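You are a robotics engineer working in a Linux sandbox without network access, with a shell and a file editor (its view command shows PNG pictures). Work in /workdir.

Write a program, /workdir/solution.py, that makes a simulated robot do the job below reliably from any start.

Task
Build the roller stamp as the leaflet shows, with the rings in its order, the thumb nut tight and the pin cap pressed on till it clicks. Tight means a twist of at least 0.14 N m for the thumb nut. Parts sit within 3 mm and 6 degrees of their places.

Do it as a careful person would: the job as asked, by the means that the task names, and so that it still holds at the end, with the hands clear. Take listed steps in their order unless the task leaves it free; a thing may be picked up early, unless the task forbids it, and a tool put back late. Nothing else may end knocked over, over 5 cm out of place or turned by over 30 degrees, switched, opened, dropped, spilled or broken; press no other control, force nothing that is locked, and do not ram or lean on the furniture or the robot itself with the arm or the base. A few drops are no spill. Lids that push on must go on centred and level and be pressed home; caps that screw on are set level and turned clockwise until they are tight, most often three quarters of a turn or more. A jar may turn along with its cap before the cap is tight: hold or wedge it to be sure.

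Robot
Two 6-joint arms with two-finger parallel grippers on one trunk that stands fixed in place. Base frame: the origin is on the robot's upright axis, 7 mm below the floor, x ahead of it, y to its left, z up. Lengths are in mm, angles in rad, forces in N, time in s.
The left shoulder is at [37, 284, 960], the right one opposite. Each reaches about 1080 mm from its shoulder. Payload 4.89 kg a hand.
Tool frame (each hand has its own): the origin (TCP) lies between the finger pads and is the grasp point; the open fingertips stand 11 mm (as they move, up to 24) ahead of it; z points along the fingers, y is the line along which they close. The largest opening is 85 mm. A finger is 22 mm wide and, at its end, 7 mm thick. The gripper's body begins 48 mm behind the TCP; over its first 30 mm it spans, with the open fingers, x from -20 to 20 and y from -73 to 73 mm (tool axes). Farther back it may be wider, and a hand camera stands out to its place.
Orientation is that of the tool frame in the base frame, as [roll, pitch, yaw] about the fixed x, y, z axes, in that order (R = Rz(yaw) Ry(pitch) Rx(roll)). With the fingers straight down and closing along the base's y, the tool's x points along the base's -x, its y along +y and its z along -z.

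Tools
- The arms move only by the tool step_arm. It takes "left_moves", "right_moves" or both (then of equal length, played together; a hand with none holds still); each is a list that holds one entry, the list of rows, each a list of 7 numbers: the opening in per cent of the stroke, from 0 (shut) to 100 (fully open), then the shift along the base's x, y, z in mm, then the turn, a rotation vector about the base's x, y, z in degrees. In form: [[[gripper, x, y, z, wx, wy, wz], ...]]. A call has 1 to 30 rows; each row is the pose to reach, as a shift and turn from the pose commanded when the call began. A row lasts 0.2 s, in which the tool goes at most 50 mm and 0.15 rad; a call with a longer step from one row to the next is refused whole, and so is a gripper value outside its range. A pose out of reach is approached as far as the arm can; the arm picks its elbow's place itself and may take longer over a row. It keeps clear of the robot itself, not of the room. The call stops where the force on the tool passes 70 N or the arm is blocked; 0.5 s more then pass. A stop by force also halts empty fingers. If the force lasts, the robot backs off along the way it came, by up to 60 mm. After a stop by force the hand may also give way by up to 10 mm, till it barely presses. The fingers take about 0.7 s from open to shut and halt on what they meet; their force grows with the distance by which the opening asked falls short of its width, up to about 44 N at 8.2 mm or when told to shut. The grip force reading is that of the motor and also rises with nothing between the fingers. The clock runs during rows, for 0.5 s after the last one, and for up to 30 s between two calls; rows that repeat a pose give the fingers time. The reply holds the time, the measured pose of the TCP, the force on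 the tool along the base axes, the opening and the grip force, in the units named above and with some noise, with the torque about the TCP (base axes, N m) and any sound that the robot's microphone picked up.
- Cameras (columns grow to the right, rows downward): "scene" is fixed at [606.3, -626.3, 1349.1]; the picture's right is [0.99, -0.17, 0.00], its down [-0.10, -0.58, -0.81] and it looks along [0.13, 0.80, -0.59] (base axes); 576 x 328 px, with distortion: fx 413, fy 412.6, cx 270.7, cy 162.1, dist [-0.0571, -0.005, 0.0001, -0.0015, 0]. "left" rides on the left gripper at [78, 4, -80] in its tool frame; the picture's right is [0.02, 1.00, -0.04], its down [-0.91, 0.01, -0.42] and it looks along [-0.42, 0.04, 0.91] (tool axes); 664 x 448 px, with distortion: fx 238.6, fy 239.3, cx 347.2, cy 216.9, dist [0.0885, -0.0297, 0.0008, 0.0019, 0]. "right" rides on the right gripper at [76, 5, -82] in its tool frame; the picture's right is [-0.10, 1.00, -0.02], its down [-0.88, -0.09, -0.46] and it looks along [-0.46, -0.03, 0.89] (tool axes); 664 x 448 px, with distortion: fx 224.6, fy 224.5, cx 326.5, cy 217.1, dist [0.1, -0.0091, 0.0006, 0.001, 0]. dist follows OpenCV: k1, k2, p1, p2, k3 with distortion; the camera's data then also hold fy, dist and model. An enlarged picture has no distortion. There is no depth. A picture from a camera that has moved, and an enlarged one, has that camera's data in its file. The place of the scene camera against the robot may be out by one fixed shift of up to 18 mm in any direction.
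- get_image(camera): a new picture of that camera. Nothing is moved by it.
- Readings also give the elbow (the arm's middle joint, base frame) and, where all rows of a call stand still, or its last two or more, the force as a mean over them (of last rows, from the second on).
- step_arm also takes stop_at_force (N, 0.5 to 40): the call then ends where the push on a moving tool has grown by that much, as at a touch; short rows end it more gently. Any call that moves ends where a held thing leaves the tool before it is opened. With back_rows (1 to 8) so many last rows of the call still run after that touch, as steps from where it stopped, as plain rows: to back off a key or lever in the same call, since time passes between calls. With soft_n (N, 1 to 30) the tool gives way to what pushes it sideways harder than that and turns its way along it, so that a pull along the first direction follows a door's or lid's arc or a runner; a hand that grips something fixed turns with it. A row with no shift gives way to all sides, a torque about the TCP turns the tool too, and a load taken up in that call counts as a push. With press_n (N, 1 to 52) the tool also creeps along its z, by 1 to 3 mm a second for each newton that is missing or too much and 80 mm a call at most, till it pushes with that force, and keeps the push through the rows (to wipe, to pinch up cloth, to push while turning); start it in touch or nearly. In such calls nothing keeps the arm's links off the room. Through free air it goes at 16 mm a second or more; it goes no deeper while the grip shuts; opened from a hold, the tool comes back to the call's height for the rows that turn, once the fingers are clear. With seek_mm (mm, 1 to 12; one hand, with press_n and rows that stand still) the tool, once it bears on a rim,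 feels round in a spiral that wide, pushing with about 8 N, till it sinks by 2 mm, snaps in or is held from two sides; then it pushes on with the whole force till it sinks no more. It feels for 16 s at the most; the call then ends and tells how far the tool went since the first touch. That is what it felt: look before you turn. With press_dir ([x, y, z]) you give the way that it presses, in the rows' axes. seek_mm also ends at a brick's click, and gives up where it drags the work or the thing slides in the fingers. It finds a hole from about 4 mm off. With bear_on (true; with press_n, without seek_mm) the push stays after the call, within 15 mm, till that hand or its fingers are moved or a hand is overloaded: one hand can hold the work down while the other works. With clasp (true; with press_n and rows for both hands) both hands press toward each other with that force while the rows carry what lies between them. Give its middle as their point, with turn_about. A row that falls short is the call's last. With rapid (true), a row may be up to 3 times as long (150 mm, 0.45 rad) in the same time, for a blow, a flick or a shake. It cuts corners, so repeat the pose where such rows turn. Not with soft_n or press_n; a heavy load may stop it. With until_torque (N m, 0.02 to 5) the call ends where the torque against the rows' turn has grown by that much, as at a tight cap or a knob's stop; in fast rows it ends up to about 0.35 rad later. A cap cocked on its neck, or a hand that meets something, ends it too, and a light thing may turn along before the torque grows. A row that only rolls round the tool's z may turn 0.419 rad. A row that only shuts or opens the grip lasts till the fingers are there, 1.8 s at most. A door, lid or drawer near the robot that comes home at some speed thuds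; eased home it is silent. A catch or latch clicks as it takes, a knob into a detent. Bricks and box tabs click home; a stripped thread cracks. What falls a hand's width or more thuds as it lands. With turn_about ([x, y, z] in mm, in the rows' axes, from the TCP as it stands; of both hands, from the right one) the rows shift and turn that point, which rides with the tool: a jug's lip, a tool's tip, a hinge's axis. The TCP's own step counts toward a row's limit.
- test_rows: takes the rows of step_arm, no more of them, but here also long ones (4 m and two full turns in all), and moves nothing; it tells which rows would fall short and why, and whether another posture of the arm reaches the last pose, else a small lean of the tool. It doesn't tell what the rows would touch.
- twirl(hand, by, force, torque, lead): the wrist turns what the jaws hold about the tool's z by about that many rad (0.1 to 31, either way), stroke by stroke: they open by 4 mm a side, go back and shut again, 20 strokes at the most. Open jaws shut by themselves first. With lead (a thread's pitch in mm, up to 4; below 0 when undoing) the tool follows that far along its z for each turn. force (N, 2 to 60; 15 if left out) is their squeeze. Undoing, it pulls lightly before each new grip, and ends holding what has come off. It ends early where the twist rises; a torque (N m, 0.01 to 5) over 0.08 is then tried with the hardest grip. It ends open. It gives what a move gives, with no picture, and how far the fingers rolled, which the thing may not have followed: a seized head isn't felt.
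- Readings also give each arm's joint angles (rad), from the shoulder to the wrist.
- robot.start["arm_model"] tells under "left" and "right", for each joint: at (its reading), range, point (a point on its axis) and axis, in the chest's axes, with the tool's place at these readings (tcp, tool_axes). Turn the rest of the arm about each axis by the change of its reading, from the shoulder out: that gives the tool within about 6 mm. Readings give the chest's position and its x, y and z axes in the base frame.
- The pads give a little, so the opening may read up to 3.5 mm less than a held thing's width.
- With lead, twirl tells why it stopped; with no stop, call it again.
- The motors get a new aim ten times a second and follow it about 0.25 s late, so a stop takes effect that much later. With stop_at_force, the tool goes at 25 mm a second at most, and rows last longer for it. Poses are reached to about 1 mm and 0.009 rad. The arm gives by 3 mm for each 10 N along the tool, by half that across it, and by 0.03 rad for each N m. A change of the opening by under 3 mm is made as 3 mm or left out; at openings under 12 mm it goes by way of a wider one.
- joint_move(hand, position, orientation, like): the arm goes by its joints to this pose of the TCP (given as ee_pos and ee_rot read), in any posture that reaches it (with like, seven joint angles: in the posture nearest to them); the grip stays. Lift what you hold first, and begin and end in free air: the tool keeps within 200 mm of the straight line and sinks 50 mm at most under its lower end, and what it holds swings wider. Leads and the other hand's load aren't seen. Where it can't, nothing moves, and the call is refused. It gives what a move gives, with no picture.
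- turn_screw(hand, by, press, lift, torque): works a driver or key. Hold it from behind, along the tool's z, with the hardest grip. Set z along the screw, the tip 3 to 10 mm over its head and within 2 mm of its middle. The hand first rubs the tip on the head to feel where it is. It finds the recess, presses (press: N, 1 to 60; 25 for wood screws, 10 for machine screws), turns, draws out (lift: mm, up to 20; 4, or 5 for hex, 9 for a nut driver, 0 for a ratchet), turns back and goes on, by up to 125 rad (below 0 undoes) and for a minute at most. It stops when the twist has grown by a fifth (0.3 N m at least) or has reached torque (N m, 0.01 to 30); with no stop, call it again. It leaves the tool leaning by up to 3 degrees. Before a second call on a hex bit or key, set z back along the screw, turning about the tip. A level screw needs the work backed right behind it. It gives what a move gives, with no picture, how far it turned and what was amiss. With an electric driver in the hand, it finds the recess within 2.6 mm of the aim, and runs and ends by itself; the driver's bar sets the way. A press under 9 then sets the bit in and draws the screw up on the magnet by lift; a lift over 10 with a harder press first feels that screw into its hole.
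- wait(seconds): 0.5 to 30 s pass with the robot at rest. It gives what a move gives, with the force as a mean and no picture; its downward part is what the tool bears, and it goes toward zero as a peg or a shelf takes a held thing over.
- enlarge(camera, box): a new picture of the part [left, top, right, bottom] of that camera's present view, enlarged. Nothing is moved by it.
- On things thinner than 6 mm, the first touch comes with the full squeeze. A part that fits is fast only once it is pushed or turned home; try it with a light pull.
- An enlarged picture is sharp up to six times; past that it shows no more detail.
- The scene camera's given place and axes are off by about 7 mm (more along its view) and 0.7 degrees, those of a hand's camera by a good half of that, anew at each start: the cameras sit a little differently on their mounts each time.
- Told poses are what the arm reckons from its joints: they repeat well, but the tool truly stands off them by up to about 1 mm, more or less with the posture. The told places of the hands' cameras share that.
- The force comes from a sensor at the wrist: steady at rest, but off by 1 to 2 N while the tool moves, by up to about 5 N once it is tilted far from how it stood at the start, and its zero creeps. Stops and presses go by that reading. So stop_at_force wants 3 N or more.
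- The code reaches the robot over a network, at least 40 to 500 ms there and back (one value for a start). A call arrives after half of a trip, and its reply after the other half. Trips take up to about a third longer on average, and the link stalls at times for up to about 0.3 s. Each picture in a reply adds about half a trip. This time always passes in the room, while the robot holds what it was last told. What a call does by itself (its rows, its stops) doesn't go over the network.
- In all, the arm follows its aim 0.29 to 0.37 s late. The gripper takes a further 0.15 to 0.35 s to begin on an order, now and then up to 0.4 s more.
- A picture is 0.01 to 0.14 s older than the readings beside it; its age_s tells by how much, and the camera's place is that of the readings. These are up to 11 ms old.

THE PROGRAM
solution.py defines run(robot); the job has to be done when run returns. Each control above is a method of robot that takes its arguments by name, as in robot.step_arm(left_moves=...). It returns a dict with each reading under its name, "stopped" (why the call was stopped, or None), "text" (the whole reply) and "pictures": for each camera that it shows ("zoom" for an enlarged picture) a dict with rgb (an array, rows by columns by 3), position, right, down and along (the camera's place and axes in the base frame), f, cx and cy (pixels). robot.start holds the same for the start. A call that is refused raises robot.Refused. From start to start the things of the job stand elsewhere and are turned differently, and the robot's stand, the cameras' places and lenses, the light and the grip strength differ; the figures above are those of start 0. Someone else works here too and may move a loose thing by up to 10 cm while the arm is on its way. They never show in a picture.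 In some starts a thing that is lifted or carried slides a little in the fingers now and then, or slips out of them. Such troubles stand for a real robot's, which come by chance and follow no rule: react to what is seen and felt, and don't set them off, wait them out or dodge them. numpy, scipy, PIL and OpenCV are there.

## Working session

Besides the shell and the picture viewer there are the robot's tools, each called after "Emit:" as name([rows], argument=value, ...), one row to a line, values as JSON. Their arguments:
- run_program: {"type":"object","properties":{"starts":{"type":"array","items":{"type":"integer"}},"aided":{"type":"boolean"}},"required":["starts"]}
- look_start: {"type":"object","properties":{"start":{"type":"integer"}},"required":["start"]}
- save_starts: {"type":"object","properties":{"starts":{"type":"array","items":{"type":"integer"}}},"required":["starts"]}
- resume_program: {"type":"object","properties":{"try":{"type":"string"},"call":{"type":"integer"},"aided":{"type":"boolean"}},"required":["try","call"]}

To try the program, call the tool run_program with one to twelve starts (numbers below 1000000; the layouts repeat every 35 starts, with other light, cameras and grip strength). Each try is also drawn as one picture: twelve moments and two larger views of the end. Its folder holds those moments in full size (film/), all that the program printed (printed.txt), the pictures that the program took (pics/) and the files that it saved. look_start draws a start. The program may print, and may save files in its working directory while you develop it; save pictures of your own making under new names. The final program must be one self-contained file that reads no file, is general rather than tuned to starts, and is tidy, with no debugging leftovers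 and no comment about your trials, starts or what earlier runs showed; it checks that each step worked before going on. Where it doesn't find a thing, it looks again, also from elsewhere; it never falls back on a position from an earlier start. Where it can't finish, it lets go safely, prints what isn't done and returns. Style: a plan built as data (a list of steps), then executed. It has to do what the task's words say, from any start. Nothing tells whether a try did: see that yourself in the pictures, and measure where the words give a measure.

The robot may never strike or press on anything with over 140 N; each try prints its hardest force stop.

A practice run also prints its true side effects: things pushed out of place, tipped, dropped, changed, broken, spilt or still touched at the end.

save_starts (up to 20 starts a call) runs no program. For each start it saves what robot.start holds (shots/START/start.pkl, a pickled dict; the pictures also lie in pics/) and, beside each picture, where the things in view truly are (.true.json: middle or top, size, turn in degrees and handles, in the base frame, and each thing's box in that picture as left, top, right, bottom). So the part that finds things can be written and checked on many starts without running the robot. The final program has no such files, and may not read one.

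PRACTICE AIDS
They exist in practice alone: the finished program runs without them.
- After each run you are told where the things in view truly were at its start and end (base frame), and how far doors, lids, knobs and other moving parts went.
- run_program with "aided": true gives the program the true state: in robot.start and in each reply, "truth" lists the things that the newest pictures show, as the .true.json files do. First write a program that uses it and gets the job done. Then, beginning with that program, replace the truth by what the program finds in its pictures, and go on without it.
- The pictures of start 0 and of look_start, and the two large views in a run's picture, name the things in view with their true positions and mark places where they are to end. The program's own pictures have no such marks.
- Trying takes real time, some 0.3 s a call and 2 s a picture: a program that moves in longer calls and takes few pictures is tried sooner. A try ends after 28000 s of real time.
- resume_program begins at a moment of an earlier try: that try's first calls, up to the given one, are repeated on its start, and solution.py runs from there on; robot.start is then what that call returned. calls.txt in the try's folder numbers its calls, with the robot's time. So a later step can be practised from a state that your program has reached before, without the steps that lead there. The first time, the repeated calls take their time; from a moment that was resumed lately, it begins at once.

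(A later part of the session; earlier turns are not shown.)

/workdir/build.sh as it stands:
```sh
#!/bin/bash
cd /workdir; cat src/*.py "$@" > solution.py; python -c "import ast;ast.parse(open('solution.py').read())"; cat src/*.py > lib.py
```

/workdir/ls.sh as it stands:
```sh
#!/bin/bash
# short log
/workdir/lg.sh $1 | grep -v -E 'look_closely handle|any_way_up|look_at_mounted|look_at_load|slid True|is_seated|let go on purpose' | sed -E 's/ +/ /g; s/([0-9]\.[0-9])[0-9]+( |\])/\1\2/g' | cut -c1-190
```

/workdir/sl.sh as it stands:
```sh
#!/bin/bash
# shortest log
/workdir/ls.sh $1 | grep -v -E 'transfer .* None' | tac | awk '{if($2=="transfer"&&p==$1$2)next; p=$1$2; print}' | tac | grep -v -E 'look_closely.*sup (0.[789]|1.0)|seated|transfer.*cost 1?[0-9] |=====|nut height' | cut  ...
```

```bash
cd /workdir && cat src/84_building.py src/86_fastening.py src/90_plan.py; cat dev/rec.py dev/trace.py
```

```text
# ---------------------------------------------------------------------- putting the parts on


def lookout(bench, axes, post, hanging=25.0):
    """A pose from which the hand's camera sees the post, past what hangs so far below the TCP."""
    top = bench.loose["handle"].world((post, 0, POST_TOP[AXLE]))
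    return pose_of(top + (hanging + 18) * UP - 28 * axes[:, 0], axes)


def look_down_on(bench, post):
    """Brings the nearest hand over a post, and the handle's pose up to date."""
    hand = bench.nearest_hand(find(bench, "handle").position)
    travel(bench, hand, lookout(bench, tool_axes(heading(-hand.pose[:3, 0])), post))
    hand.set_grip(max(hand.grip, 45))
    look_closely(bench, hand, "handle")
    return hand


def seats(bench, name, post, height):
    """The poses in which a part may sit on its post."""
    spot = bench.loose["handle"].world((post, 0, height))
    yaws = bench.on_handle("hub").yaw + np.arange(0, 360, 60) if name.endswith("ring") else np.arange(0, 360, 15)
    return [(0, pose_of(spot, spin(yaw))) for yaw in yaws]


def way_to_seat(bench, name, post, height):
    """How to take a part to its seat; one that lies too far, hemmed in or fallen over is first laid ready."""
    for reluctance in range(40, 160, 25):
        handle = find(bench, "handle")
        if handle.tilt > LEVEL or unhandiness(bench, handle.position, spin(90)) > 40:
            place_handle(bench)
        thing = find(bench, name)
        targets = seats(bench, name, post, height)
        transfer = thing.tilt < UPRIGHT and best_transfer(bench.terrain(name), bench.hands, KINDS[name], thing, targets)
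        if transfer:
            return transfer
        lay_ready(bench, name, reluctance)
    raise Setback(f"there is no way to bring the {name} to its seat")


def aim(bench, hand, name, post, height):
    """The seat of the part in the hand, as that hand's own camera shows it."""
    look_closely(bench, hand, "handle")
    if name.endswith("ring"):
        hub = look_at_mounted(bench, hand, "hub", yaws=range(-30, 30, 2))
        bench.note_mounted("hub", AXLE, POST_FOOT, hub.yaw)
        spot = hub.world((0, 0, height - POST_FOOT))
    else:
        spot = look_at_mounted(bench, hand, "handle", box(POST_TOP, (0,), (40, POST_TOP[AXLE]))).world((post, 0, height))
    look_at_load(hand)
    yaw = heading((hand.pose @ hand.load.pose)[:3, 0])
    return pose_of(spot, spin(yaw + wrap(hub.yaw - yaw, 60) if name.endswith("ring") else yaw))


def slide_on(hand, seat, drop, feel_for_hole):
    """Lowers the held part over its post with a light push; tells whether it came down to its seat."""
    def left_to_go():
        if not hand.grips:
            raise Setback("the part slipped out of the fingers")
        return (hand.pose @ hand.load.pose)[2, 3] - seat[2, 3]

    above = shifted(seat, (drop + 5) * UP) @ inverse(hand.load.pose)
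    hand.move(at_height(above, hand.pose[2, 3]))
    hand.move(above, FINE, stride=15.0)
    for _ in range(2):
        hand.press(6, 1 + left_to_go() / 15)
        if left_to_go() < 3:
            return True
    if feel_for_hole:
        hand.press(7, 0.6, seek_mm=3)
    else:
        hand.play([[0, 0, 0, 0, 0, 7 * np.sin(phase)] for phase in np.linspace(0, 2 * np.pi, 20)], press_n=5)
    hand.press(6, 1 + max(left_to_go(), 0) / 15)
    return left_to_go() < 3


def is_seated(bench, name, post, height):
    """Looks whether the part sits in its place, and notes it if so."""
    hand = look_down_on(bench, post)
    kind, others = KINDS[name], bench.stamp_without(name)
    seat = Thing(kind.shape, pose_of(bench.loose["handle"].world((post, 0, height))), bench.scale)
    view = hand.look_at(surroundings(seat.corners, 6))
    starts = [search(view, seat.at(shifted(seat.pose, rise * UP)), 2.0, range(0, kind.period + 1, 4), others)
              for rise in (-2, 0, 2)]
    thing, shown = best_fit([view], starts, (0.7, 0.7, 1.5, 2, 2, 3), others, reach=1.0)
    if shown < 1.2 * SEEN or np.linalg.norm(thing.position - seat.position) > 3 or thing.tilt > 5:
        return False
    bench.note_mounted(name, post, height, thing.yaw)
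    return True


def mount(bench, name, post, height):
    """Takes a part from the table and slides it down a post until its foot is at that height."""
    if name not in bench.loose and bench.taken and bench.taken[0] == name and is_seated(bench, name, post, height):
        return
    transfer = way_to_seat(bench, name, post, height)
    hand, axes = transfer.hand, tool_axes(heading(-transfer.release[:3, 0]))
    pick_up(bench, name, transfer)
    for attempt in range(3):
        travel(bench, hand, lookout(bench, axes, post, hand.load.position[2]))
        seat = aim(bench, hand, name, post, height)
        if slide_on(hand, seat, (POST_TOP[post] - height) * bench.scale, feel_for_hole=attempt > 0):
            break
    else:
        raise Setback(f"the {name} does not slide on")
    let_go(hand)
    if not is_seated(bench, name, post, height):
        raise Setback(f"the {name} does not sit in its place")


def mount_ring(bench, index):
    mount(bench, bench.order[index] + " ring", AXLE, POST_FOOT + FLANGE_TOP + index * RING_HEIGHT)


# ----------------------------------------------------------------------------------- fastening

PITCH = 1.0
TIGHT, AIMED_TWIST = 0.14, 0.22  # N m
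STROKE_TURN = 300.0


def steady_handle(bench):
    """One hand takes hold of the handle's grip, leaning away from the axle."""
    hand, grasp = brace(bench, bench.loose["handle"])
    travel(bench, hand, shifted(grasp, HOVER * UP))
    hand.set_grip(bench.width("handle") + OPEN_BY)
    look_closely(bench, hand, "handle")
    hand.move(shifted(brace(bench, bench.loose["handle"])[1], 30 * UP), FINE)
    if hand.lower(29, force=6):
        raise Setback("something is in the way of holding the handle")
    hand.set_grip(bench.width("handle") - SQUEEZE)
    if abs(hand.opening - bench.width("handle")) > 4:
        raise Setback("the fingers did not close on the handle")
    return hand


def take_nut(bench, hand):
    """Winds the open hand back, and grips the nut where the camera shows it; gives the nut's height."""
    axes = tool_axes(hand.bearing(hand.pose) + STROKE_TURN / 2)
    hand.move(pose_of(hand.pose[:3, 3], axes))
    nut = look_at_mounted(bench, hand, "thumb nut", slack=(0.5, 0.5, 3))
    height = bench.loose["handle"].local(nut.position)[2]
    bench.note_mounted("thumb nut", AXLE, height, nut.yaw)
    hand.move(grasp_on(KINDS["thumb nut"], nut, axes, UP), FINE, stride=10.0)
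    hand.set_grip(bench.width("thumb nut") - SQUEEZE)
    if not hand.grips:
        raise Setback("the fingers did not close on the thumb nut")
    return height


def run_down(hand):
    """One quick clockwise stroke; tells whether the nut met resistance."""
    rows = [[0, 0, -PITCH * angle / 360, 0, 0, -angle] for angle in np.linspace(0, STROKE_TURN, 31)[1:]]
    return bool(hand.play(rows, until_torque=0.08)["stopped"])


def twist_home(hand):
    """Turns on in small steps, reading the twist at rest after each; gives the greatest."""
    readings = [hand.twist]
    while len(readings) < 30 and max(readings) - readings[0] < AIMED_TWIST:
        hand.play([[0, 0, 0, 0, 0, -3]] * 3)
        readings.append(hand.twist)
    return max(readings)


def tighten_nut(bench):
    """Screws the nut down with one hand while the other keeps the handle from turning along."""
    place_handle(bench)
    holder = steady_handle(bench)
    hand = bench.partner(holder)
    above = pose_of(bench.on_handle("thumb nut").position + 60 * UP, tool_axes())
    hand.set_grip(bench.width("thumb nut") + OPEN_BY)
    hand.move(at_height(above, above[2, 3] + 60))
    hand.move(above)
    look_closely(bench, hand, "handle")
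    snug, twist = False, 0.0
    for _ in range(18):
        height = take_nut(bench, hand)
        strained = twist_home(hand) if snug else None
        snug = not snug and run_down(hand)
        hand.set_grip(bench.width("thumb nut") + 12)
        if strained is not None:
            twist = strained - hand.twist
            if twist > TIGHT + 0.015:
                break
    hand.move(above)
    park(hand)
    let_go(holder)
    park(holder)
    if twist < TIGHT or height > NUT_SEAT + 2.5:
        raise Setback("the thumb nut is not tight")
    print(f"The thumb nut took a twist of {twist:.2f} N m.")


def press_cap(bench):
    """Presses on the cap with the shut fingertips, a little harder each time, till it clicks."""
    hand = look_down_on(bench, PIN)
    if not hand.clicked:
        cap = look_at_mounted(bench, hand, "pin cap")
        above = pose_of((*cap.position[:2], cap.corners[:, 2].max() + fingertip(0) + 4), tool_axes(heading(-hand.pose[:3, 0])))
        hand.set_grip(0)
        hand.move(at_height(above, hand.pose[2, 3]))
        hand.move(above, FINE, stride=10.0)
        for force in range(4, 53, 6):
            if not hand.clicked:
                hand.press(force, 2)
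        hand.move(shifted(above, 15 * UP))
        look_down_on(bench, PIN)
    look_at_mounted(bench, hand, "pin cap")
    if not hand.clicked:
        raise Setback("the pin cap did not click")


# ------------------------------------------------------------------------------------ the plan


def clear_hands(bench):
    """Puts back what a hand still carries, to be looked for anew, lets go of everything and takes both hands away."""
    for hand in sorted(bench.hands, key=lambda hand: -hand.pose[2, 3]):
        hand.rest()
        if hand.load and hand.grips:
            put_down(bench, hand, *bench.taken)
            del bench.loose[bench.taken[0]]
        if hand.load or hand.grips:
            let_go(hand)
        park(hand)


@dataclass(frozen=True)
class Step:
    text: str
    action: Callable
    arguments: tuple = ()
    attempts: int = 8


PLAN = [
    Step("find the parts", survey_table, attempts=4),
    Step("read the order of the rings from the leaflet", read_leaflet, attempts=5),
    Step("lay the handle where both hands can work on it", place_handle),
    Step("put the hub on the axle", mount, ("hub", AXLE, POST_FOOT)),
    *(Step(f"put ring {index + 1} on the hub", mount_ring, (index,)) for index in range(len(RING_COLOURS))),
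    Step("put the side disc on the axle", mount, ("side disc", AXLE, DISC_SEAT)),
    Step("set the thumb nut on the thread", mount, ("thumb nut", AXLE, THREAD_START)),
    Step("tighten the thumb nut", tighten_nut, attempts=4),
    Step("put the ink roller on the pin", mount, ("ink roller", PIN, POST_FOOT)),
    Step("set the pin cap on the pin", mount, ("pin cap", PIN, CAP_SEAT)),
    Step("press the pin cap on till it clicks", press_cap, attempts=3),
    Step("take the hands away", clear_hands, attempts=2),
]


def carry_out(step, bench, mishaps):
    """Tries a step until it has worked; after a setback the hands are cleared and it begins anew."""
    for _ in range(step.attempts):
        try:
            step.action(bench, *step.arguments)
            return True
        except mishaps as mishap:
            print(f"Setback in the step '{step.text}': {mishap}.")
        for _ in range(3):
            try:
                clear_hands(bench)
                break
            except mishaps as mishap:
                print(f"Setback in clearing the hands: {mishap}.")
    return False


def run(robot):
    bench = Bench(robot)
    for number, step in enumerate(PLAN):
        if not carry_out(step, bench, (Setback, robot.Refused)):
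            print("Not done: " + "; ".join(left.text for left in PLAN[number:]) + ".")
            return
    print("The roller stamp is built, with its rings in the order " + ", ".join(bench.order) + ".")


# ---- dev only: records every View
import pickle, time
_count = [0]
_vinit = View.__init__
TAG = [""]
def _rec_init(self, picture, hand):
    _vinit(self, picture, hand)
    _count[0] += 1
    self.number = _count[0]
    d = {k: v for k, v in picture.items() if k != "rgb"}
    d["png"] = cv2.imencode(".png", np.asarray(picture["rgb"], np.uint8))[1]
    pickle.dump(dict(picture=d, side=hand.side, mount=hand.mount, opening=hand.opening, correction=hand.correction, tag=TAG[0], load=hand.load and ([n for n,k in KINDS.items() if k.shape is hand.load.shape or n=='handle'][-1],hand.load.pose,hand.load.scale)),
                open("v%03d.pkl" % _count[0], "wb"))
View.__init__ = _rec_init

np.set_printoptions(suppress=True, precision=2, linewidth=200)
def log(*a):
    with open("log.txt", "a") as f: print("[v%d]" % _count[0], *[round(float(x), 3) if isinstance(x, (float, np.floating)) else x for x in a], file=f)
def desc(p):
    return f"{p[:3,3]} yaw {heading(p[:3,0]):.1f} tilt {p[:2,2]*57.3}"
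def ball(c, r):
    return np.array(c) + r * np.vstack([np.eye(3), -np.eye(3)])


# ---- dev only: traces calls and fits
NAMES={'roller stamp handle':'handle','roller hub':'hub','blue bone ring':'blue ring','red heart ring':'red ring','yellow paw ring':'yellow ring','green dot ring':'green ring','side disc':'side disc','ink roller':'ink roller','thumb nut':'thumb nut','pin cap':'pin cap'}
TRUTH={}
class Spy:
    def __init__(self, robot):
        self.r=robot; self.start=robot.start; self.Refused=robot.Refused; self.n=0; self.note(robot.start)
    def note(self, rep):
        for t in rep.get("truth") or []:
            if t["name"] in NAMES: TRUTH[NAMES[t["name"]]]=t
    def __getattr__(self, name):
        def call(**kw):
            self.n+=1
            try: rep=getattr(self.r,name)(**kw)
            except self.r.Refused as e:
                log("#%d REFUSED"%self.n,name,str(e)); raise
            self.note(rep)
            if 'left_ee_pos' in rep: self.last=rep
            if name not in ("get_image","enlarge"):
                side=kw.get("hand") or ("left" if "left_moves" in kw else "right")
                opts={k:v for k,v in kw.items() if "moves" not in k}; mv=kw.get(side+"_moves")
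                log("  #%d"%self.n,name if name!="step_arm" else "",side[0],np.array(mv[0][-1]).round(1) if mv else "",opts or "","->",np.array(rep[side+"_ee_pos"]),"F",np.array(rep[side+"_contact_force"]),"Tz",rep[side+"_wrist_torque"][2],"w",rep[side+"_gripper_width"],rep["stopped"] or "",
                    *[l for l in rep["text"].split("\n") if not l.startswith(("left_","right_","t:","chest","stopped","truth")) and l.strip() and "picture" not in l and "joints allow" not in l])
            return rep
        return call
def tdesc(name):
    t=TRUTH.get(name)
    if not t: return ""
    c=np.array(t["centre"],float)
    if name=="handle": c=c+spin(t["yaw"])[:,0]*30.7*t["size"][0]/162.5
    return f"TRUE {c[:2]} z {t['foot_top_z']} yaw {t['yaw']}"+(f" tilt {t['tilt']}" if t.get("tilt") else "")
FITS=[]; LAST=[None,0]; SPY=[None]
def keep(name,thing):
    FITS.append((_count[0],name,thing.pose,thing.scale)); pickle.dump(FITS,open("fits.pkl","wb"))
def after(fn):
    def deco(f):
        old=globals()[fn]
        def new(*a,**k):
            try: r=old(*a,**k)
            except Setback as e:
                log("SETBACK in",fn,e,"support",LAST[1]); raise
            f(r,*a,**k); return r
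        globals()[fn]=new
    return deco
def name_of(t): return ([n for n,k in KINDS.items() if k.shape is t.shape] or ["handle"])[0]
@after("best_fit")
def _(r,views,*a,**k):
    view=views[0]; LAST[:]=r; t=r[0]; n=name_of(t); who=sys._getframe(2).f_code.co_name; extra=""
    if who=="look_at_load": extra=f"in hand {t.position}"; t=t.at(view.hand.pose@t.pose)
    if FITS and FITS[-1][0]==_count[0]: FITS.pop()
    log(who,n,desc(t.pose),"up %.1f"%t.pose[2,2] if t.tilt>20 else "","sup",r[1],extra,tdesc(n)); keep(n,t)
def stock(b):
    log("stock: table",b.table,"scale",b.scale,"true",TRUTH.get("handle") and TRUTH["handle"]["size"][0]/162.5,"missing",set(KINDS)-{*b.loose,*b.mounted})
    for n,t in b.loose.items(): log("    ",n,desc(t.pose),tdesc(n))
@after("inspect")
def _(r,b,views,name,spot):
    t=r[1]; log("inspect",name,"spot",spot,"score",r[0],"middle",t.middle,"tilt",t.tilt,"foot",t.corners[:,2].min(),tdesc(name)); keep(name,t)
    pickle.dump(dict(name=name,spot=spot,views=[v.number for v in views],close=_count[0],truth=TRUTH.get(name),table=b.table,scale=b.scale,mounted=b.mounted,loose={n:t.pose for n,t in b.loose.items()}),open("stray_%03d.pkl"%_count[0],"wb"))
@after("best_transfer")
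def _(r,terrain,hands,kind,thing,*a,**k):
    log("transfer",name_of(thing),r and (r.hand.side,desc(r.grasp),desc(r.release),"w%d cost %.0f awk %.1f %.1f"%(kind.width,r.cost,awkwardness(terrain,r.hand,r.grasp,kind.width*thing.scale+OPEN_BY),awkwardness(terrain,r.hand,r.release,kind.width*thing.scale+EASE_BY))))
@after("slide_on")
def _(r,hand,seat,*a,**k):
    log("slid",r,(hand.pose@hand.load.pose)[:3,3]-seat[:3,3])
@after("is_seated")
def _(r,b,name,post,height):
    log("seated",r,b.loose["handle"].local(LAST[0].position)-(post,0,height))
@after("take_nut")
def _(r,*a): log("nut height",r)
@after("twist_home")
def _(r,*a): log("twist",r,"grip",SPY[0].last["left_finger_force"],SPY[0].last["right_finger_force"])
_carry=carry_out
def carry_out(step,b,mishaps):
    i=PLAN.index(step); log("=====",i,step.text,"call",SPY[0].n,"real %d"%(time.time()-T0))
    if i==1: stock(b)
    if b.clutter is not None: save_state(b,i,b.order)
    return _carry(step,b,mishaps)
_print=print
def print(*a,**k):
    _print(*a,**k)
    if "file" not in k: log("PRINT",*a)
_run=run; T0=time.time()
def run(robot):
    SPY[0]=Spy(robot); _run(SPY[0])
import sys
def save_state(b,label,extra=None):
    d=dict(call=SPY[0].n,table=b.table,scale=b.scale,mounted=b.mounted,loose={n:t.pose for n,t in b.loose.items()},clutter=b.clutter,top=b.top,extra=extra,
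           hands=[dict(side=h.side,sign=h.sign,grip=h.grip,shoulder=h.shoulder,lens=h.lens.__dict__,mount=h.mount,correction=h.correction) for h in b.hands])
    pickle.dump(d,open("state_%s.pkl"%label,"wb"))
def restore_state(robot):
    import base64,zlib
    d=pickle.loads(zlib.decompress(base64.b64decode(STATE)))
    init=Hand.__init__
    def fake(h,robot,side):
        h.__dict__.update([x for x in d["hands"] if x["side"]==side][0]); l=Lens.__new__(Lens); l.__dict__.update(h.lens); h.lens=l; h.robot=robot; h.load=None; h.clicked=False; h.read(robot.start)
    Hand.__init__=fake; b=Bench(robot); Hand.__init__=init
    b.table,b.scale,b.clutter,b.top=d["table"],d["scale"],d["clutter"],d["top"]
    b.loose={n:Thing(KINDS[n].shape,p,b.scale) for n,p in d["loose"].items()}
    for n,p in d["mounted"].items(): b.note_mounted(n,p[0,3]/b.scale,p[2,3]/b.scale,heading(p[:3,0])+b.loose["handle"].yaw)
    b.first_views=[]; b.first_places=[]; b.order=d["extra"]
    return b
```

```bash
cd /workdir && ./build.sh dev/rec.py dev/trace.py && df -h . | tail -1 && du -sh runs && ls runs | tail -5
```

```text
/dev/vda        252G  3.7G   78G   5% /
2.1G	runs
024_start8
025_start13
025_start8
026_start17
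026_start21
```

Emit:
run_program(starts=[1,8,13,24], aided=true)

```text
start 1: the program ran to its end; ended at 1008 s after 545 calls; force stops 0; side effects: none; picture: runs/027_start1/film.png
truly, at the start (base frame, mm): roller stamp handle middle [890.0, 58.0, 787.0], turned -2.0 degrees; roller hub middle [929.0, -105.0, 773.0], turned 167.0 degrees; blue bone ring middle [779.0, -154.0, 754.0], turned 55.0 degrees; red heart ring middle [694.0, -82.0, 754.0], turned -94.0 degrees; yellow paw ring middle [763.0, 164.0, 754.0], turned 156.0 degrees; green dot ring middle [767.0, -86.0, 754.0], turned -173.0 degrees; side disc middle [877.0, -150.0, 752.0], turned 10.0 degrees; ink roller middle [664.0, 125.0, 774.0], turned -133.0 degrees; thumb nut middle [851.0, -75.0, 755.0], turned -172.0 degrees; pin cap middle [759.0, -7.0, 755.0], turned 43.0 degrees; battery lamp middle [746.0, 294.0, 784.0], turned -73.0 degrees; yellow baby t-shirt middle [883.0, -421.0, 771.0], its own corners (two of the hem, then the upper outer ends) [[858.0, -470.0, 750.0], [824.0, -411.0, 750.0], [851.0, -375.0, 749.0], [954.0, -495.0, 749.0]], the middle of its top edge [874.0, -392.0, 778.0], 28% lying open; light box lid middle [868.0, 267.0, 763.0], turned -100.0 degrees
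truly, at the end (base frame, mm): roller stamp handle middle [704.0, 43.0, 787.0], turned 90.0 degrees; blue bone ring middle [704.0, 74.0, 766.0], turned -165.0 degrees; red heart ring middle [704.0, 75.0, 777.0], turned -46.0 degrees; yellow paw ring middle [704.0, 75.0, 789.0], turned 74.0 degrees; green dot ring middle [704.0, 75.0, 800.0], turned -106.0 degrees; side disc middle [704.0, 75.0, 810.0], turned -6.0 degrees; ink roller middle [704.0, 113.0, 782.0], turned 154.0 degrees; thumb nut middle [704.0, 75.0, 822.0], turned -23.0 degrees; pin cap middle [704.0, 114.0, 816.0], turned -41.0 degrees; battery lamp middle [746.0, 294.0, 784.0], turned -73.0 degrees; light box case middle [803.0, 439.0, 795.0], turned -77.0 degrees; yellow baby t-shirt middle [883.0, -421.0, 771.0], its own corners (two of the hem, then the upper outer ends) [[858.0, -470.0, 750.0], [824.0, -411.0, 750.0], [851.0, -375.0, 749.0], [954.0, -495.0, 749.0]], the middle of its top edge [874.0, -392.0, 778.0], 28% lying open; light box lid middle [868.0, 267.0, 763.0], turned -100.0 degrees
Setback in the step 'lay the handle where both hands can work on it': the left hand was stopped: stopped in row 5 (left hand): the held thing left the tool; the commanded pose is now the measured one.
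Setback in the step 'put ring 1 on the hub': the blue ring is no longer where it was.
Setback in the step 'put ring 1 on the hub': the blue ring is no longer where it was.
Setback in the step 'put the side disc on the axle': the right hand was stopped: stopped in row 8 (right hand): the held thing left the tool; the commanded pose is now the measured one.
The thumb nut took a twist of 0.24 N m.
The roller stamp is built, with its rings in the order blue, red, yellow, green.

start 8: the program ran to its end; ended at 902 s after 392 calls; force stops 0; side effects: none; picture: runs/027_start8/film.png
truly, at the start (base frame, mm): roller stamp handle middle [857.0, 14.0, 777.0], turned -93.0 degrees; roller hub middle [768.0, -46.0, 764.0], turned 148.0 degrees; blue bone ring middle [671.0, 183.0, 746.0], turned 103.0 degrees; red heart ring middle [774.0, -179.0, 746.0], turned 126.0 degrees; yellow paw ring middle [736.0, -269.0, 746.0], turned -116.0 degrees; green dot ring middle [680.0, -11.0, 746.0], turned 158.0 degrees; side disc middle [853.0, -233.0, 744.0], turned 87.0 degrees; ink roller middle [873.0, -126.0, 765.0], turned 51.0 degrees; thumb nut middle [743.0, -112.0, 747.0], turned 42.0 degrees; pin cap middle [746.0, 47.0, 747.0], turned 67.0 degrees; battery lamp middle [740.0, 299.0, 775.0], turned -114.0 degrees; yellow baby t-shirt middle [819.0, -492.0, 763.0], its own corners (two of the hem, then the upper outer ends) [[790.0, -538.0, 742.0], [761.0, -478.0, 742.0], [791.0, -443.0, 741.0], [883.0, -572.0, 741.0]], the middle of its top edge [812.0, -463.0, 770.0], 28% lying open; light box case middle [878.0, 370.0, 786.0], turned -91.0 degrees; light box lid middle [878.0, 215.0, 755.0], turned -83.0 degrees; red kennel layer middle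 [736.0, 538.0, 785.0], turned -88.0 degrees; green grass layer middle [764.0, 539.0, 785.0], turned -88.0 degrees
truly, at the end (base frame, mm): roller stamp handle middle [664.0, -151.0, 777.0], turned 98.0 degrees; blue bone ring middle [660.0, -120.0, 758.0], turned 28.0 degrees; red heart ring middle [660.0, -120.0, 768.0], turned -152.0 degrees; yellow paw ring middle [660.0, -120.0, 779.0], turned -32.0 degrees; green dot ring middle [660.0, -120.0, 790.0], turned -152.0 degrees; side disc middle [660.0, -120.0, 800.0], turned 154.0 degrees; ink roller middle [655.0, -83.0, 773.0], turned 122.0 degrees; thumb nut middle [660.0, -120.0, 812.0], turned 28.0 degrees; pin cap middle [655.0, -83.0, 805.0], turned -9.0 degrees; battery lamp middle [740.0, 299.0, 775.0], turned -114.0 degrees; red kennel layer middle [736.0, 538.0, 785.0], turned -88.0 degrees; green grass layer middle [764.0, 539.0, 785.0], turned -88.0 degrees; teal tree layer middle [793.0, 540.0, 785.0], turned -88.0 degrees; yellow baby t-shirt middle [819.0, -492.0, 763.0], its own corners (two of the hem, then the upper outer ends) [[790.0, -538.0, 742.0], [761.0, -478.0, 742.0], [791.0, -443.0, 741.0], [883.0, -572.0, 741.0]], the middle of its top edge [812.0, -463.0, 770.0], 28% lying open; white diffuser middle [821.0, 541.0, 785.0], turned -88.0 degrees; light box case middle [878.0, 370.0, 786.0], turned -91.0 degrees
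The thumb nut took a twist of 0.24 N m.
Setback in the step 'put the ink roller on the pin': the right hand was stopped: stopped in row 3 (right hand): the held thing left the tool; the commanded pose is now the measured one.
The roller stamp is built, with its rings in the order blue, red, yellow, green.

start 13: the program ran to its end; ended at 846 s after 442 calls; force stops 0; side effects: none; picture: runs/027_start13/film.png
truly, at the start (base frame, mm): roller stamp handle middle [865.0, 56.0, 778.0], turned 162.0 degrees; roller hub middle [865.0, -47.0, 764.0], turned 102.0 degrees; red heart ring middle [860.0, -230.0, 745.0], turned 18.0 degrees; blue bone ring middle [794.0, 242.0, 745.0], turned 27.0 degrees; yellow paw ring middle [720.0, 32.0, 745.0], turned -30.0 degrees; green dot ring middle [889.0, 218.0, 745.0], turned 61.0 degrees; side disc middle [743.0, -120.0, 743.0], turned 89.0 degrees; ink roller middle [794.0, 184.0, 765.0], turned 161.0 degrees; thumb nut middle [663.0, 121.0, 746.0], turned 133.0 degrees; pin cap middle [727.0, 196.0, 746.0], turned 57.0 degrees; yellow baby t-shirt middle [887.0, -359.0, 761.0], its own corners (two of the hem, then the upper outer ends) [[865.0, -410.0, 740.0], [828.0, -354.0, 740.0], [852.0, -315.0, 740.0], [962.0, -430.0, 740.0]], the middle of its top edge [876.0, -332.0, 769.0], 28% lying open; battery lamp middle [695.0, 409.0, 773.0], turned -38.0 degrees; light box lid middle [835.0, 346.0, 753.0], turned -90.0 degrees; light box case middle [804.0, 496.0, 784.0], turned -84.0 degrees; red kennel layer middle [611.0, 620.0, 783.0], turned -72.0 degrees
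truly, at the end (base frame, mm): roller stamp handle middle [673.0, -93.0, 778.0], turned 89.0 degrees; roller hub middle [674.0, -61.0, 772.0], turned 58.0 degrees; red heart ring middle [674.0, -61.0, 757.0], turned 178.0 degrees; blue bone ring middle [674.0, -61.0, 768.0], turned -122.0 degrees; yellow paw ring middle [673.0, -60.0, 780.0], turned -62.0 degrees; green dot ring middle [673.0, -61.0, 791.0], turned -2.0 degrees; side disc middle [674.0, -61.0, 801.0], turned 147.0 degrees; ink roller middle [675.0, -22.0, 773.0], turned 69.0 degrees; thumb nut middle [674.0, -61.0, 814.0], turned 29.0 degrees; pin cap middle [675.0, -22.0, 807.0], turned -20.0 degrees; battery lamp middle [695.0, 409.0, 773.0], turned -38.0 degrees; light box case middle [804.0, 496.0, 784.0], turned -84.0 degrees; light box lid middle [835.0, 346.0, 753.0], turned -90.0 degrees; yellow baby t-shirt middle [887.0, -359.0, 761.0], its own corners (two of the hem, then the upper outer ends) [[865.0, -410.0, 740.0], [828.0, -354.0, 740.0], [852.0, -315.0, 740.0], [962.0, -430.0, 740.0]], the middle of its top edge [876.0, -332.0, 769.0], 28% lying open
Setback in the step 'put the hub on the axle': the right hand was stopped: stopped in row 3 (right hand): the held thing left the tool; the commanded pose is now the measured one.
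The thumb nut took a twist of 0.20 N m.
The roller stamp is built, with its rings in the order red, blue, yellow, green.

start 24: the program ran to its end; ended at 1035 s after 517 calls; force stops 0; side effects: none; picture: runs/027_start24/film.png
truly, at the start (base frame, mm): roller stamp handle middle [764.0, -36.0, 779.0], turned 168.0 degrees; roller hub middle [738.0, 97.0, 765.0], turned 60.0 degrees; red heart ring middle [758.0, -228.0, 746.0], turned 62.0 degrees; green dot ring middle [635.0, -59.0, 746.0], turned -120.0 degrees; yellow paw ring middle [784.0, -128.0, 746.0], turned -177.0 degrees; blue bone ring middle [870.0, 92.0, 746.0], turned 123.0 degrees; side disc middle [628.0, -140.0, 744.0], turned 27.0 degrees; ink roller middle [845.0, -140.0, 766.0], turned 101.0 degrees; thumb nut middle [722.0, 188.0, 747.0], turned -1.0 degrees; pin cap middle [632.0, 186.0, 747.0], turned -138.0 degrees; battery lamp middle [652.0, 277.0, 774.0], turned -49.0 degrees; light box lid middle [828.0, 231.0, 754.0], turned -89.0 degrees; yellow baby t-shirt middle [762.0, -448.0, 762.0], its own corners (two of the hem, then the upper outer ends) [[730.0, -493.0, 741.0], [705.0, -430.0, 741.0], [737.0, -398.0, 741.0], [821.0, -533.0, 741.0]], the middle of its top edge [757.0, -419.0, 770.0], 28% lying open; light box case middle [806.0, 417.0, 784.0], turned -97.0 degrees
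truly, at the end (base frame, mm): roller stamp handle middle [714.0, -64.0, 779.0], turned 79.0 degrees; red heart ring middle [721.0, -32.0, 758.0], turned 121.0 degrees; green dot ring middle [721.0, -33.0, 770.0], turned -59.0 degrees; yellow paw ring middle [721.0, -33.0, 781.0], turned -119.0 degrees; blue bone ring middle [721.0, -32.0, 793.0], turned 121.0 degrees; side disc middle [720.0, -33.0, 803.0], turned 84.0 degrees; ink roller middle [727.0, 7.0, 774.0], turned 155.0 degrees; thumb nut middle [720.0, -32.0, 816.0], turned 160.0 degrees; pin cap middle [728.0, 6.0, 809.0], turned -143.0 degrees; battery lamp middle [652.0, 277.0, 774.0], turned -49.0 degrees; yellow baby t-shirt middle [762.0, -448.0, 762.0], its own corners (two of the hem, then the upper outer ends) [[730.0, -493.0, 741.0], [705.0, -430.0, 741.0], [737.0, -398.0, 741.0], [821.0, -533.0, 741.0]], the middle of its top edge [757.0, -419.0, 770.0], 28% lying open; light box case middle [806.0, 417.0, 784.0], turned -97.0 degrees; teal tree layer middle [819.0, 565.0, 783.0], turned -89.0 degrees; white diffuser middle [847.0, 565.0, 783.0], turned -89.0 degrees; light box lid middle [828.0, 231.0, 754.0], turned -89.0 degrees
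Setback in the step 'put ring 4 on the hub': the left hand was stopped: stopped in row 7 (left hand): the held thing left the tool; the commanded pose is now the measured one.
Setback in the step 'put the side disc on the axle': the right hand was stopped: stopped in row 3 (right hand): the held thing left the tool; the commanded pose is now the measured one.
The thumb nut took a twist of 0.23 N m.
Setback in the step 'set the pin cap on the pin': the left hand was stopped: stopped in row 6 (left hand): the held thing left the tool; the commanded pose is now the measured one.
The roller stamp is built, with its rings in the order red, green, yellow, blue.
```

View /workdir/runs/027_start24/film.png

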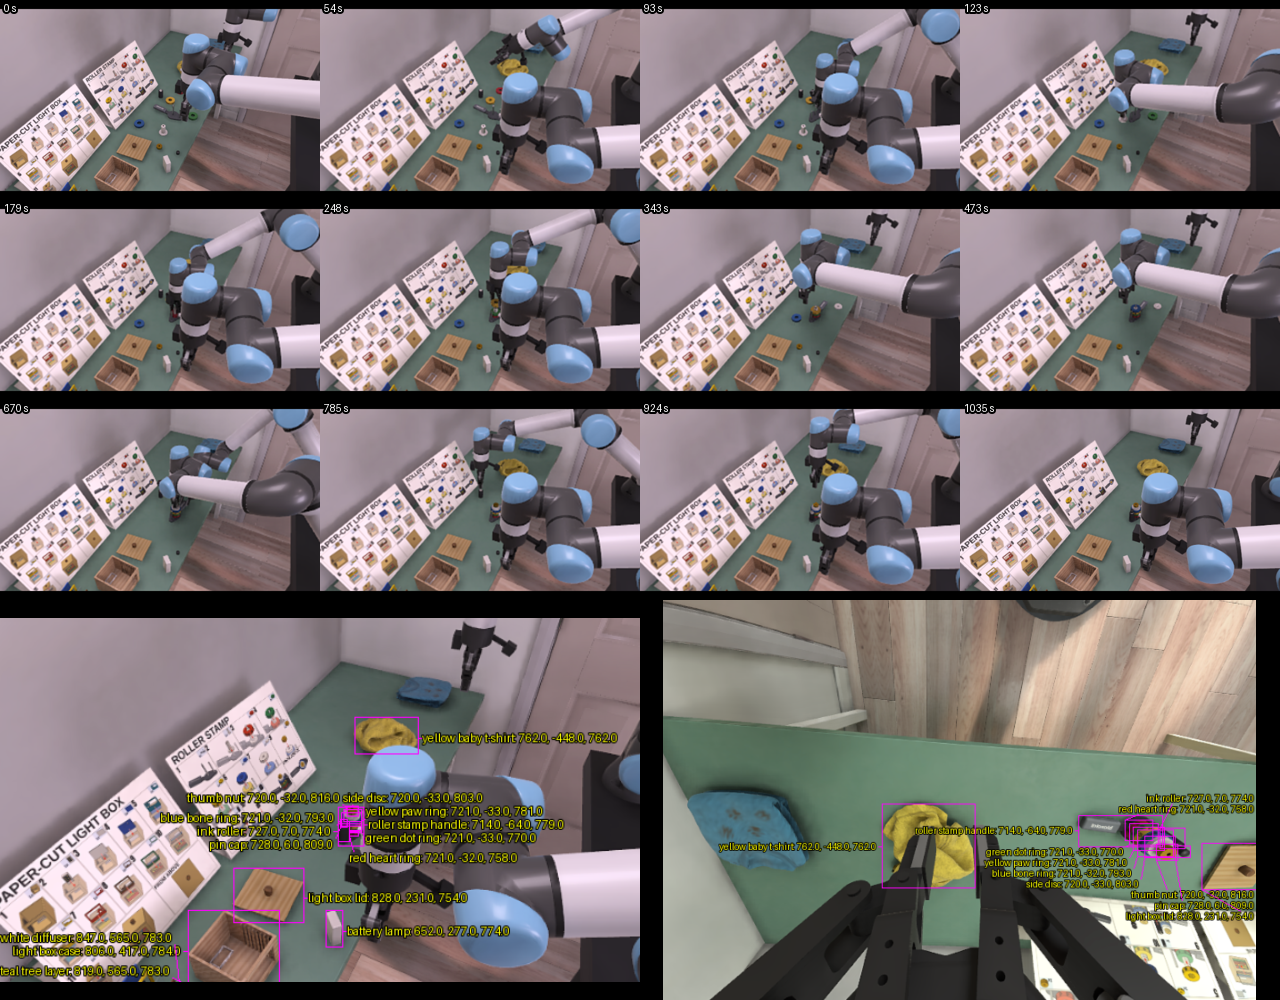

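```bash
cd /workdir; for s in 1 8 13 24; do echo "--- $s"; ./sl.sh $s; done
```

```text
--- 1
[v12] stock: table 748.5 scale 1.0 true 1.0 missing set()
[v14] transfer handle ('left', '[862.1 58.3 776.1] yaw 178.5', '[705. 15.5 775.5] yaw -90.0 tilt [0. 0.]', 'w26 cost 31 awk 2.1 2.2')
[v16] PRINT Setback in the step 'lay the handle where both hands can work on it': the left hand was stopped: stopped in row 5 (left hand): the held thing left the tool; t
[v22] transfer handle ('left', '[846.0 53.0 775.5] yaw -172.9', '[705. 15.5 775.5] yaw -90.0 tilt [-0. -0.]', 'w26 cost 30 awk 1.9 2.2')
[v25] transfer hub ('right', '[ 923.1 -104.1 798.3] yaw 167.5 tilt [19.1 -4.2]', '[ 834.4 -225. 797.3] yaw 180.0 tilt [19.6 -0. ]', 'w18 cost 23 awk 4.1 2.6')
[v35] look_closely blue ring [ 775.8 -160.5 748.6 ] yaw -23.0 sup 0.0 TRUE [ 696. -145.] z [748.0, 760.0] yaw 54.0
[v35] PRINT Setback in the step 'put ring 1 on the hub': the blue ring is no longer where it was.
[v43] inspect blue ring spot [ 693. -144. 764.5] score 0.3 middle [ 691.4 -150.5 763.6] tilt 3.0 foot 756.7 TRUE [ 696. -145.] z [748.0, 760.0] yaw 54.0
[v45] inspect blue ring spot [ 663. -189. 836.5] score 0.0 middle [ 663. -189. 836.5] tilt 0.0 foot 830.9 TRUE [ 696. -145.] z [748.0, 760.0] yaw 54.0
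[v47] inspect blue ring spot [ 807. -585. 836.5] score 0.4 middle [ 808.3 -583.3 835.0] tilt 32.6 foot 817.1 TRUE [ 696. -145.] z [748.0, 760.0] yaw 54.0
[v49] inspect blue ring spot [897. 579. 800.5] score 0.6 middle [906.8 586.9 800.7] tilt 89.8 foot 776.1 TRUE [ 696. -145.] z [748.0, 760.0] yaw 54.0
[v49] transfer blue ring ('left', '[891.1 594.7 810.1] yaw -26.3 tilt [ 39.3 -19.4]', '[665.7 387.9 771.7] yaw -167.3 tilt [36.0 8.1]', 'w48 cost 135 awk 108.9 5.1')
[v50] look_closely blue ring [912.1 585.1 800.5] yaw 73.3 tilt [-54.3 17.9] up -0.0 sup 0.1 TRUE [ 696. -145.] z [748.0, 760.0] yaw 54.0
[v50] PRINT Setback in the step 'put ring 1 on the hub': the blue ring is no longer where it was.
[v58] inspect blue ring spot [ 693. -144. 764.5] score 0.8 middle [ 695.2 -145.3 754.2] tilt 0.0 foot 748.5 TRUE [ 696. -145.] z [748.0, 760.0] yaw 54.0
[v88] PRINT Setback in the step 'put the side disc on the axle': the right hand was stopped: stopped in row 8 (right hand): the held thing left the tool; the commanded po
[v98] inspect side disc spot [789. 9. 758.5] score 0.6 middle [792.3 9.6 752.6] tilt 0.0 foot 748.9 TRUE [793. 9.] z [748.0, 756.0] yaw 37.0
[v122] twist 0.2 grip 32.2 33.5
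[v122] PRINT The thumb nut took a twist of 0.2 N m.
[v137] inspect pin cap spot [750. -21. 758.5] score 0.6 middle [750.2 -16.9 755.7] tilt 0.0 foot 748.5 TRUE [751. -17.] z [748.0, 763.0] yaw 45.0
[v148] PRINT The roller stamp is built, with its rings in the order blue, red, yellow, green.
--- 8
[v12] stock: table 740.5 scale 0.9 true 0.9 missing set()
[v14] transfer handle ('left', '[858.9 39.5 768.9] yaw -93.5', '[ 669.9 -176.3 767.4] yaw 100.0 tilt [0. 0.]', 'w26 cost 26 awk 4.0 2.0')
[v75] twist 0.2 grip 31.2 31.2
[v75] PRINT The thumb nut took a twist of 0.2 N m.
[v77] PRINT Setback in the step 'put the ink roller on the pin': the right hand was stopped: stopped in row 3 (right hand): the held thing left the tool; the commanded po
[v87] inspect ink roller spot [ 873. -126. 762.5] score 0.7 middle [ 873.3 -125.0 765.2 ] tilt 0.0 foot 740.7 TRUE [ 873. -124.] z [740.0, 790.0] yaw 45.0
[v87] transfer ink roller ('right', '[ 873.3 -125.0 792.2] yaw -167.4', '[653.9 -83.9 801.9] yaw -90.0 tilt [-0. -0.]', 'w24 cost 32 awk 1.5 30.0')
[v105] PRINT The roller stamp is built, with its rings in the order blue, red, yellow, green.
--- 13
[v12] stock: table 739.2 scale 1.0 true 1.0 missing set()
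[v14] transfer handle ('left', '[888. 48.5 767.1 ] yaw 161.6 tilt [ 9.4 -3.1]', '[ 675. -116.1 766.1] yaw 90.0 tilt [-0. -9.9]', 'w26 cost 23 awk 2.7 2.5')
[v21] PRINT Setback in the step 'put the hub on the axle': the right hand was stopped: stopped in row 3 (right hand): the held thing left the tool; the commanded pose is 
[v31] inspect hub spot [768. -45. 761.2] score 0.7 middle [768.8 -46.5 763.9 ] tilt 0.0 foot 739.4 TRUE [769. -47.] z [739.0, 789.0] yaw 60.0
[v92] twist 0.2 grip 21.7 21.5
[v92] PRINT The thumb nut took a twist of 0.2 N m.
[v110] PRINT The roller stamp is built, with its rings in the order red, blue, yellow, green.
--- 24
[v12] stock: table 740.5 scale 1.0 true 1.0 missing set()
[v47] PRINT Setback in the step 'put ring 4 on the hub': the left hand was stopped: stopped in row 7 (left hand): the held thing left the tool; the commanded pose is now 
[v57] inspect blue ring spot [798. 21. 756.5] score 0.6 middle [801.8 23.3 746.2] tilt 0.0 foot 740.5 TRUE [804. 23.] z [740.0, 751.0] yaw 94.0
[v66] PRINT Setback in the step 'put the side disc on the axle': the right hand was stopped: stopped in row 3 (right hand): the held thing left the tool; the commanded po
[v76] inspect side disc spot [ 630. -138. 756.5] score 0.9 middle [ 630.6 -140.0 744.6] tilt 0.0 foot 740.8 TRUE [ 631. -140.] z [740.0, 748.0] yaw 55.0
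[v100] twist 0.2 grip 30.5 33.5
[v100] PRINT The thumb nut took a twist of 0.2 N m.
[v109] PRINT Setback in the step 'set the pin cap on the pin': the left hand was stopped: stopped in row 6 (left hand): the held thing left the tool; the commanded pose i
[v119] inspect pin cap spot [621. 159. 750.5] score 0.6 middle [623.1 157.6 748.3] tilt 90.7 foot 740.4 TRUE [624. 158.] z [737.0, 758.0] yaw -136.0 tilt 90
[v119] transfer pin cap ('right', '[635.4 144.3 762.2] yaw 132.7 tilt [-33.6 36.4]', '[635.1 154.8 765.7] yaw -134.1 tilt [20.4 21.0]', 'w15 cost 27 awk 10.8 4.3')
[v132] PRINT The roller stamp is built, with its rings in the order red, green, yellow, blue.
```

```bash
cd /workdir && cat vf.py t_stray.py off.py; python vf.py 1 42 43 48 49 50 58
```

```text
from off import *
import sys
run=sys.argv[1] if '/' in sys.argv[1] else sorted(glob.glob('runs/*_start'+sys.argv[1]))[-1]; ns=list(map(int,sys.argv[2:]))
F=pickle.load(open(run+'/fits.pkl','rb')); ims=[]
for n in ns:
    v=load(run,lambda m,t:m==n)[0][0]
    f=[f for f in F if f[0]==n] or [f for f in F if f[0]<=n][-1:]
    ims.append(draw(v,[Thing(KINDS[x[1]].shape,x[2],x[3]) for x in f],text=' '.join(x[1] for x in f)))
sheet(ims,min(3,len(ims)),560)
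from off import *
import sys,time
def bench_of(d,run=None):
    b=Bench.__new__(Bench); b.kinds=dict(KINDS); b.mounted={}; b.scale=s=d['scale']; b.table=d['table']; b.loose={n:Thing(KINDS[n].shape,p,s) for n,p in d['loose'].items()}
    for n,p in d["mounted"].items(): b.note_mounted(n,p[0,3]/b.scale,p[2,3]/b.scale,heading(p[:3,0])+b.loose["handle"].yaw)
    if run:
        f=pickle.load(open(run+'/state_1.pkl','rb')); b.clutter,b.top=f['clutter'],f['top']; b.first_places=[Thing(KINDS[n].shape,p,s) for n,p in f['loose'].items()]
        b.first_views=[sort_colours(v) for v in load(run,lambda n,t:7<=n<=12)[0]]
    return b
def cases(runs):
    for run in runs:
        for f in sorted(glob.glob(run+'/stray_*.pkl')): yield run,pickle.load(open(f,'rb'))
if __name__=='__main__':
  mode=sys.argv[1]; seen=set()
  for run,d in cases(sys.argv[2:]):
    name=d['name']; c=np.array(d['truth']['centre']); b=bench_of(d,run); kind=KINDS[name]
    if mode=='spots':
        if (run,d['views'][0]) in seen: continue
        seen.add((run,d['views'][0]))
        views=[sort_colours(v) for v in load(run,lambda n,t:n in d['views'])[0]]; S=[]
        lib.inspect=lambda b,v,n,spot:(S.append(spot),(0,None))[1]
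        find_stray(b,views,name); print(run[5:],d['close'],name,[int(np.linalg.norm(s-c)) for s in S[:-6]])
    else:
        V=load(run,lambda n,t:n in d['views']+[d['close']])[0]; views=[sort_colours(v) for v in V[:-1]]; close=V[-1]; t0=time.time()
        lib.park=lambda h:None; b.partner=lambda h:None
        for v in views: v.hand.move=lambda *a,**k:None; v.hand.look_at=lambda p:close
        sc,t=inspect(b,views,name,d['spot']); o=neighbours(b.others(),t.middle)
        if sc or np.linalg.norm(d['spot']-c)<20: print(run[5:],d['close'],name,'score %.2f'%sc,'close %.2f wide %.2f like %.2f'%(support([close],t,o),support(views,t,o),likeness(views,t,kind.colour,o)),'err',(t.middle-c).round(1),'tilt %.0f'%t.tilt,d['truth'].get('tilt',0),'%.0fs'%(time.time()-t0),flush=True)
from lib import *
import lib, pickle, glob
np.set_printoptions(suppress=True, precision=2, linewidth=200)
KIND={'roller stamp handle':'handle','roller hub':'hub','blue bone ring':'blue ring','red heart ring':'red ring','yellow paw ring':'yellow ring','green dot ring':'green ring','side disc':'side disc','ink roller':'ink roller','thumb nut':'thumb nut','pin cap':'pin cap'}
TRUE={v:k for k,v in KIND.items()}
class H: pass
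def load(run, only=None):
    hands={}; views=[]
    for f in sorted(glob.glob(run+'/v*.pkl')):
        n=int(f[-7:-4])
        d=pickle.load(open(f,'rb'))
        if only is not None and not only(n,d['tag']): continue
        h=hands.setdefault(d['side'],H()); h.mount=d['mount']; h.opening=d['opening']; h.correction=d['correction']; h.side=d['side']; h.load=d.get('load') and Thing(KINDS[d['load'][0]].shape,*d['load'][1:])
        d['picture']['rgb']=cv2.imdecode(d['picture']['png'],1)
        v=View(d['picture'],h); v.tag=d['tag']; v.number=n; v.raw=d['picture']['rgb']; views.append(v)
    try: T=[{t['name']:t for t in tr} for tr in pickle.load(open(run+'/truth.pkl','rb'))]
    except FileNotFoundError: T=None
    return views,hands,T
def draw(v,things,others=(),text=''):
    im=v.raw[...,::-1].copy()
    for t in things:
        e=expected_edges(v,t,others)
        for p in e.pixels: cv2.circle(im,(int(p[0]*16),int(p[1]*16)),16,(255,0,255),-1,cv2.LINE_AA,4)
    im=im[::-1,::-1].copy(); cv2.putText(im,f'{v.number} {text}',(3,18),0,0.6,(0,255,255),1)
    return im
def sheet(ims,cols=3,w=560,out='m2.png'):
    ims=[cv2.resize(i,(w,int(w*ims[0].shape[0]/ims[0].shape[1])),interpolation=cv2.INTER_AREA) for i in ims]
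    while len(ims)%cols: ims.append(ims[0]*0)
    cv2.imwrite(out,np.vstack([np.hstack(ims[r:r+cols]) for r in range(0,len(ims),cols)]))
def true_thing(T,n,s=None):
    t=T[n]; s=s or T['roller stamp handle']['size'][0]/162.5
    p=np.array([*t['centre'][:2],t['foot_top_z'][0]]); R=spin(t['yaw'])
    if 'handle' in n: p=p+R[:,0]*30.7*s
    return Thing(KINDS[KIND[n]].shape,pose_of(p,R),s)
```

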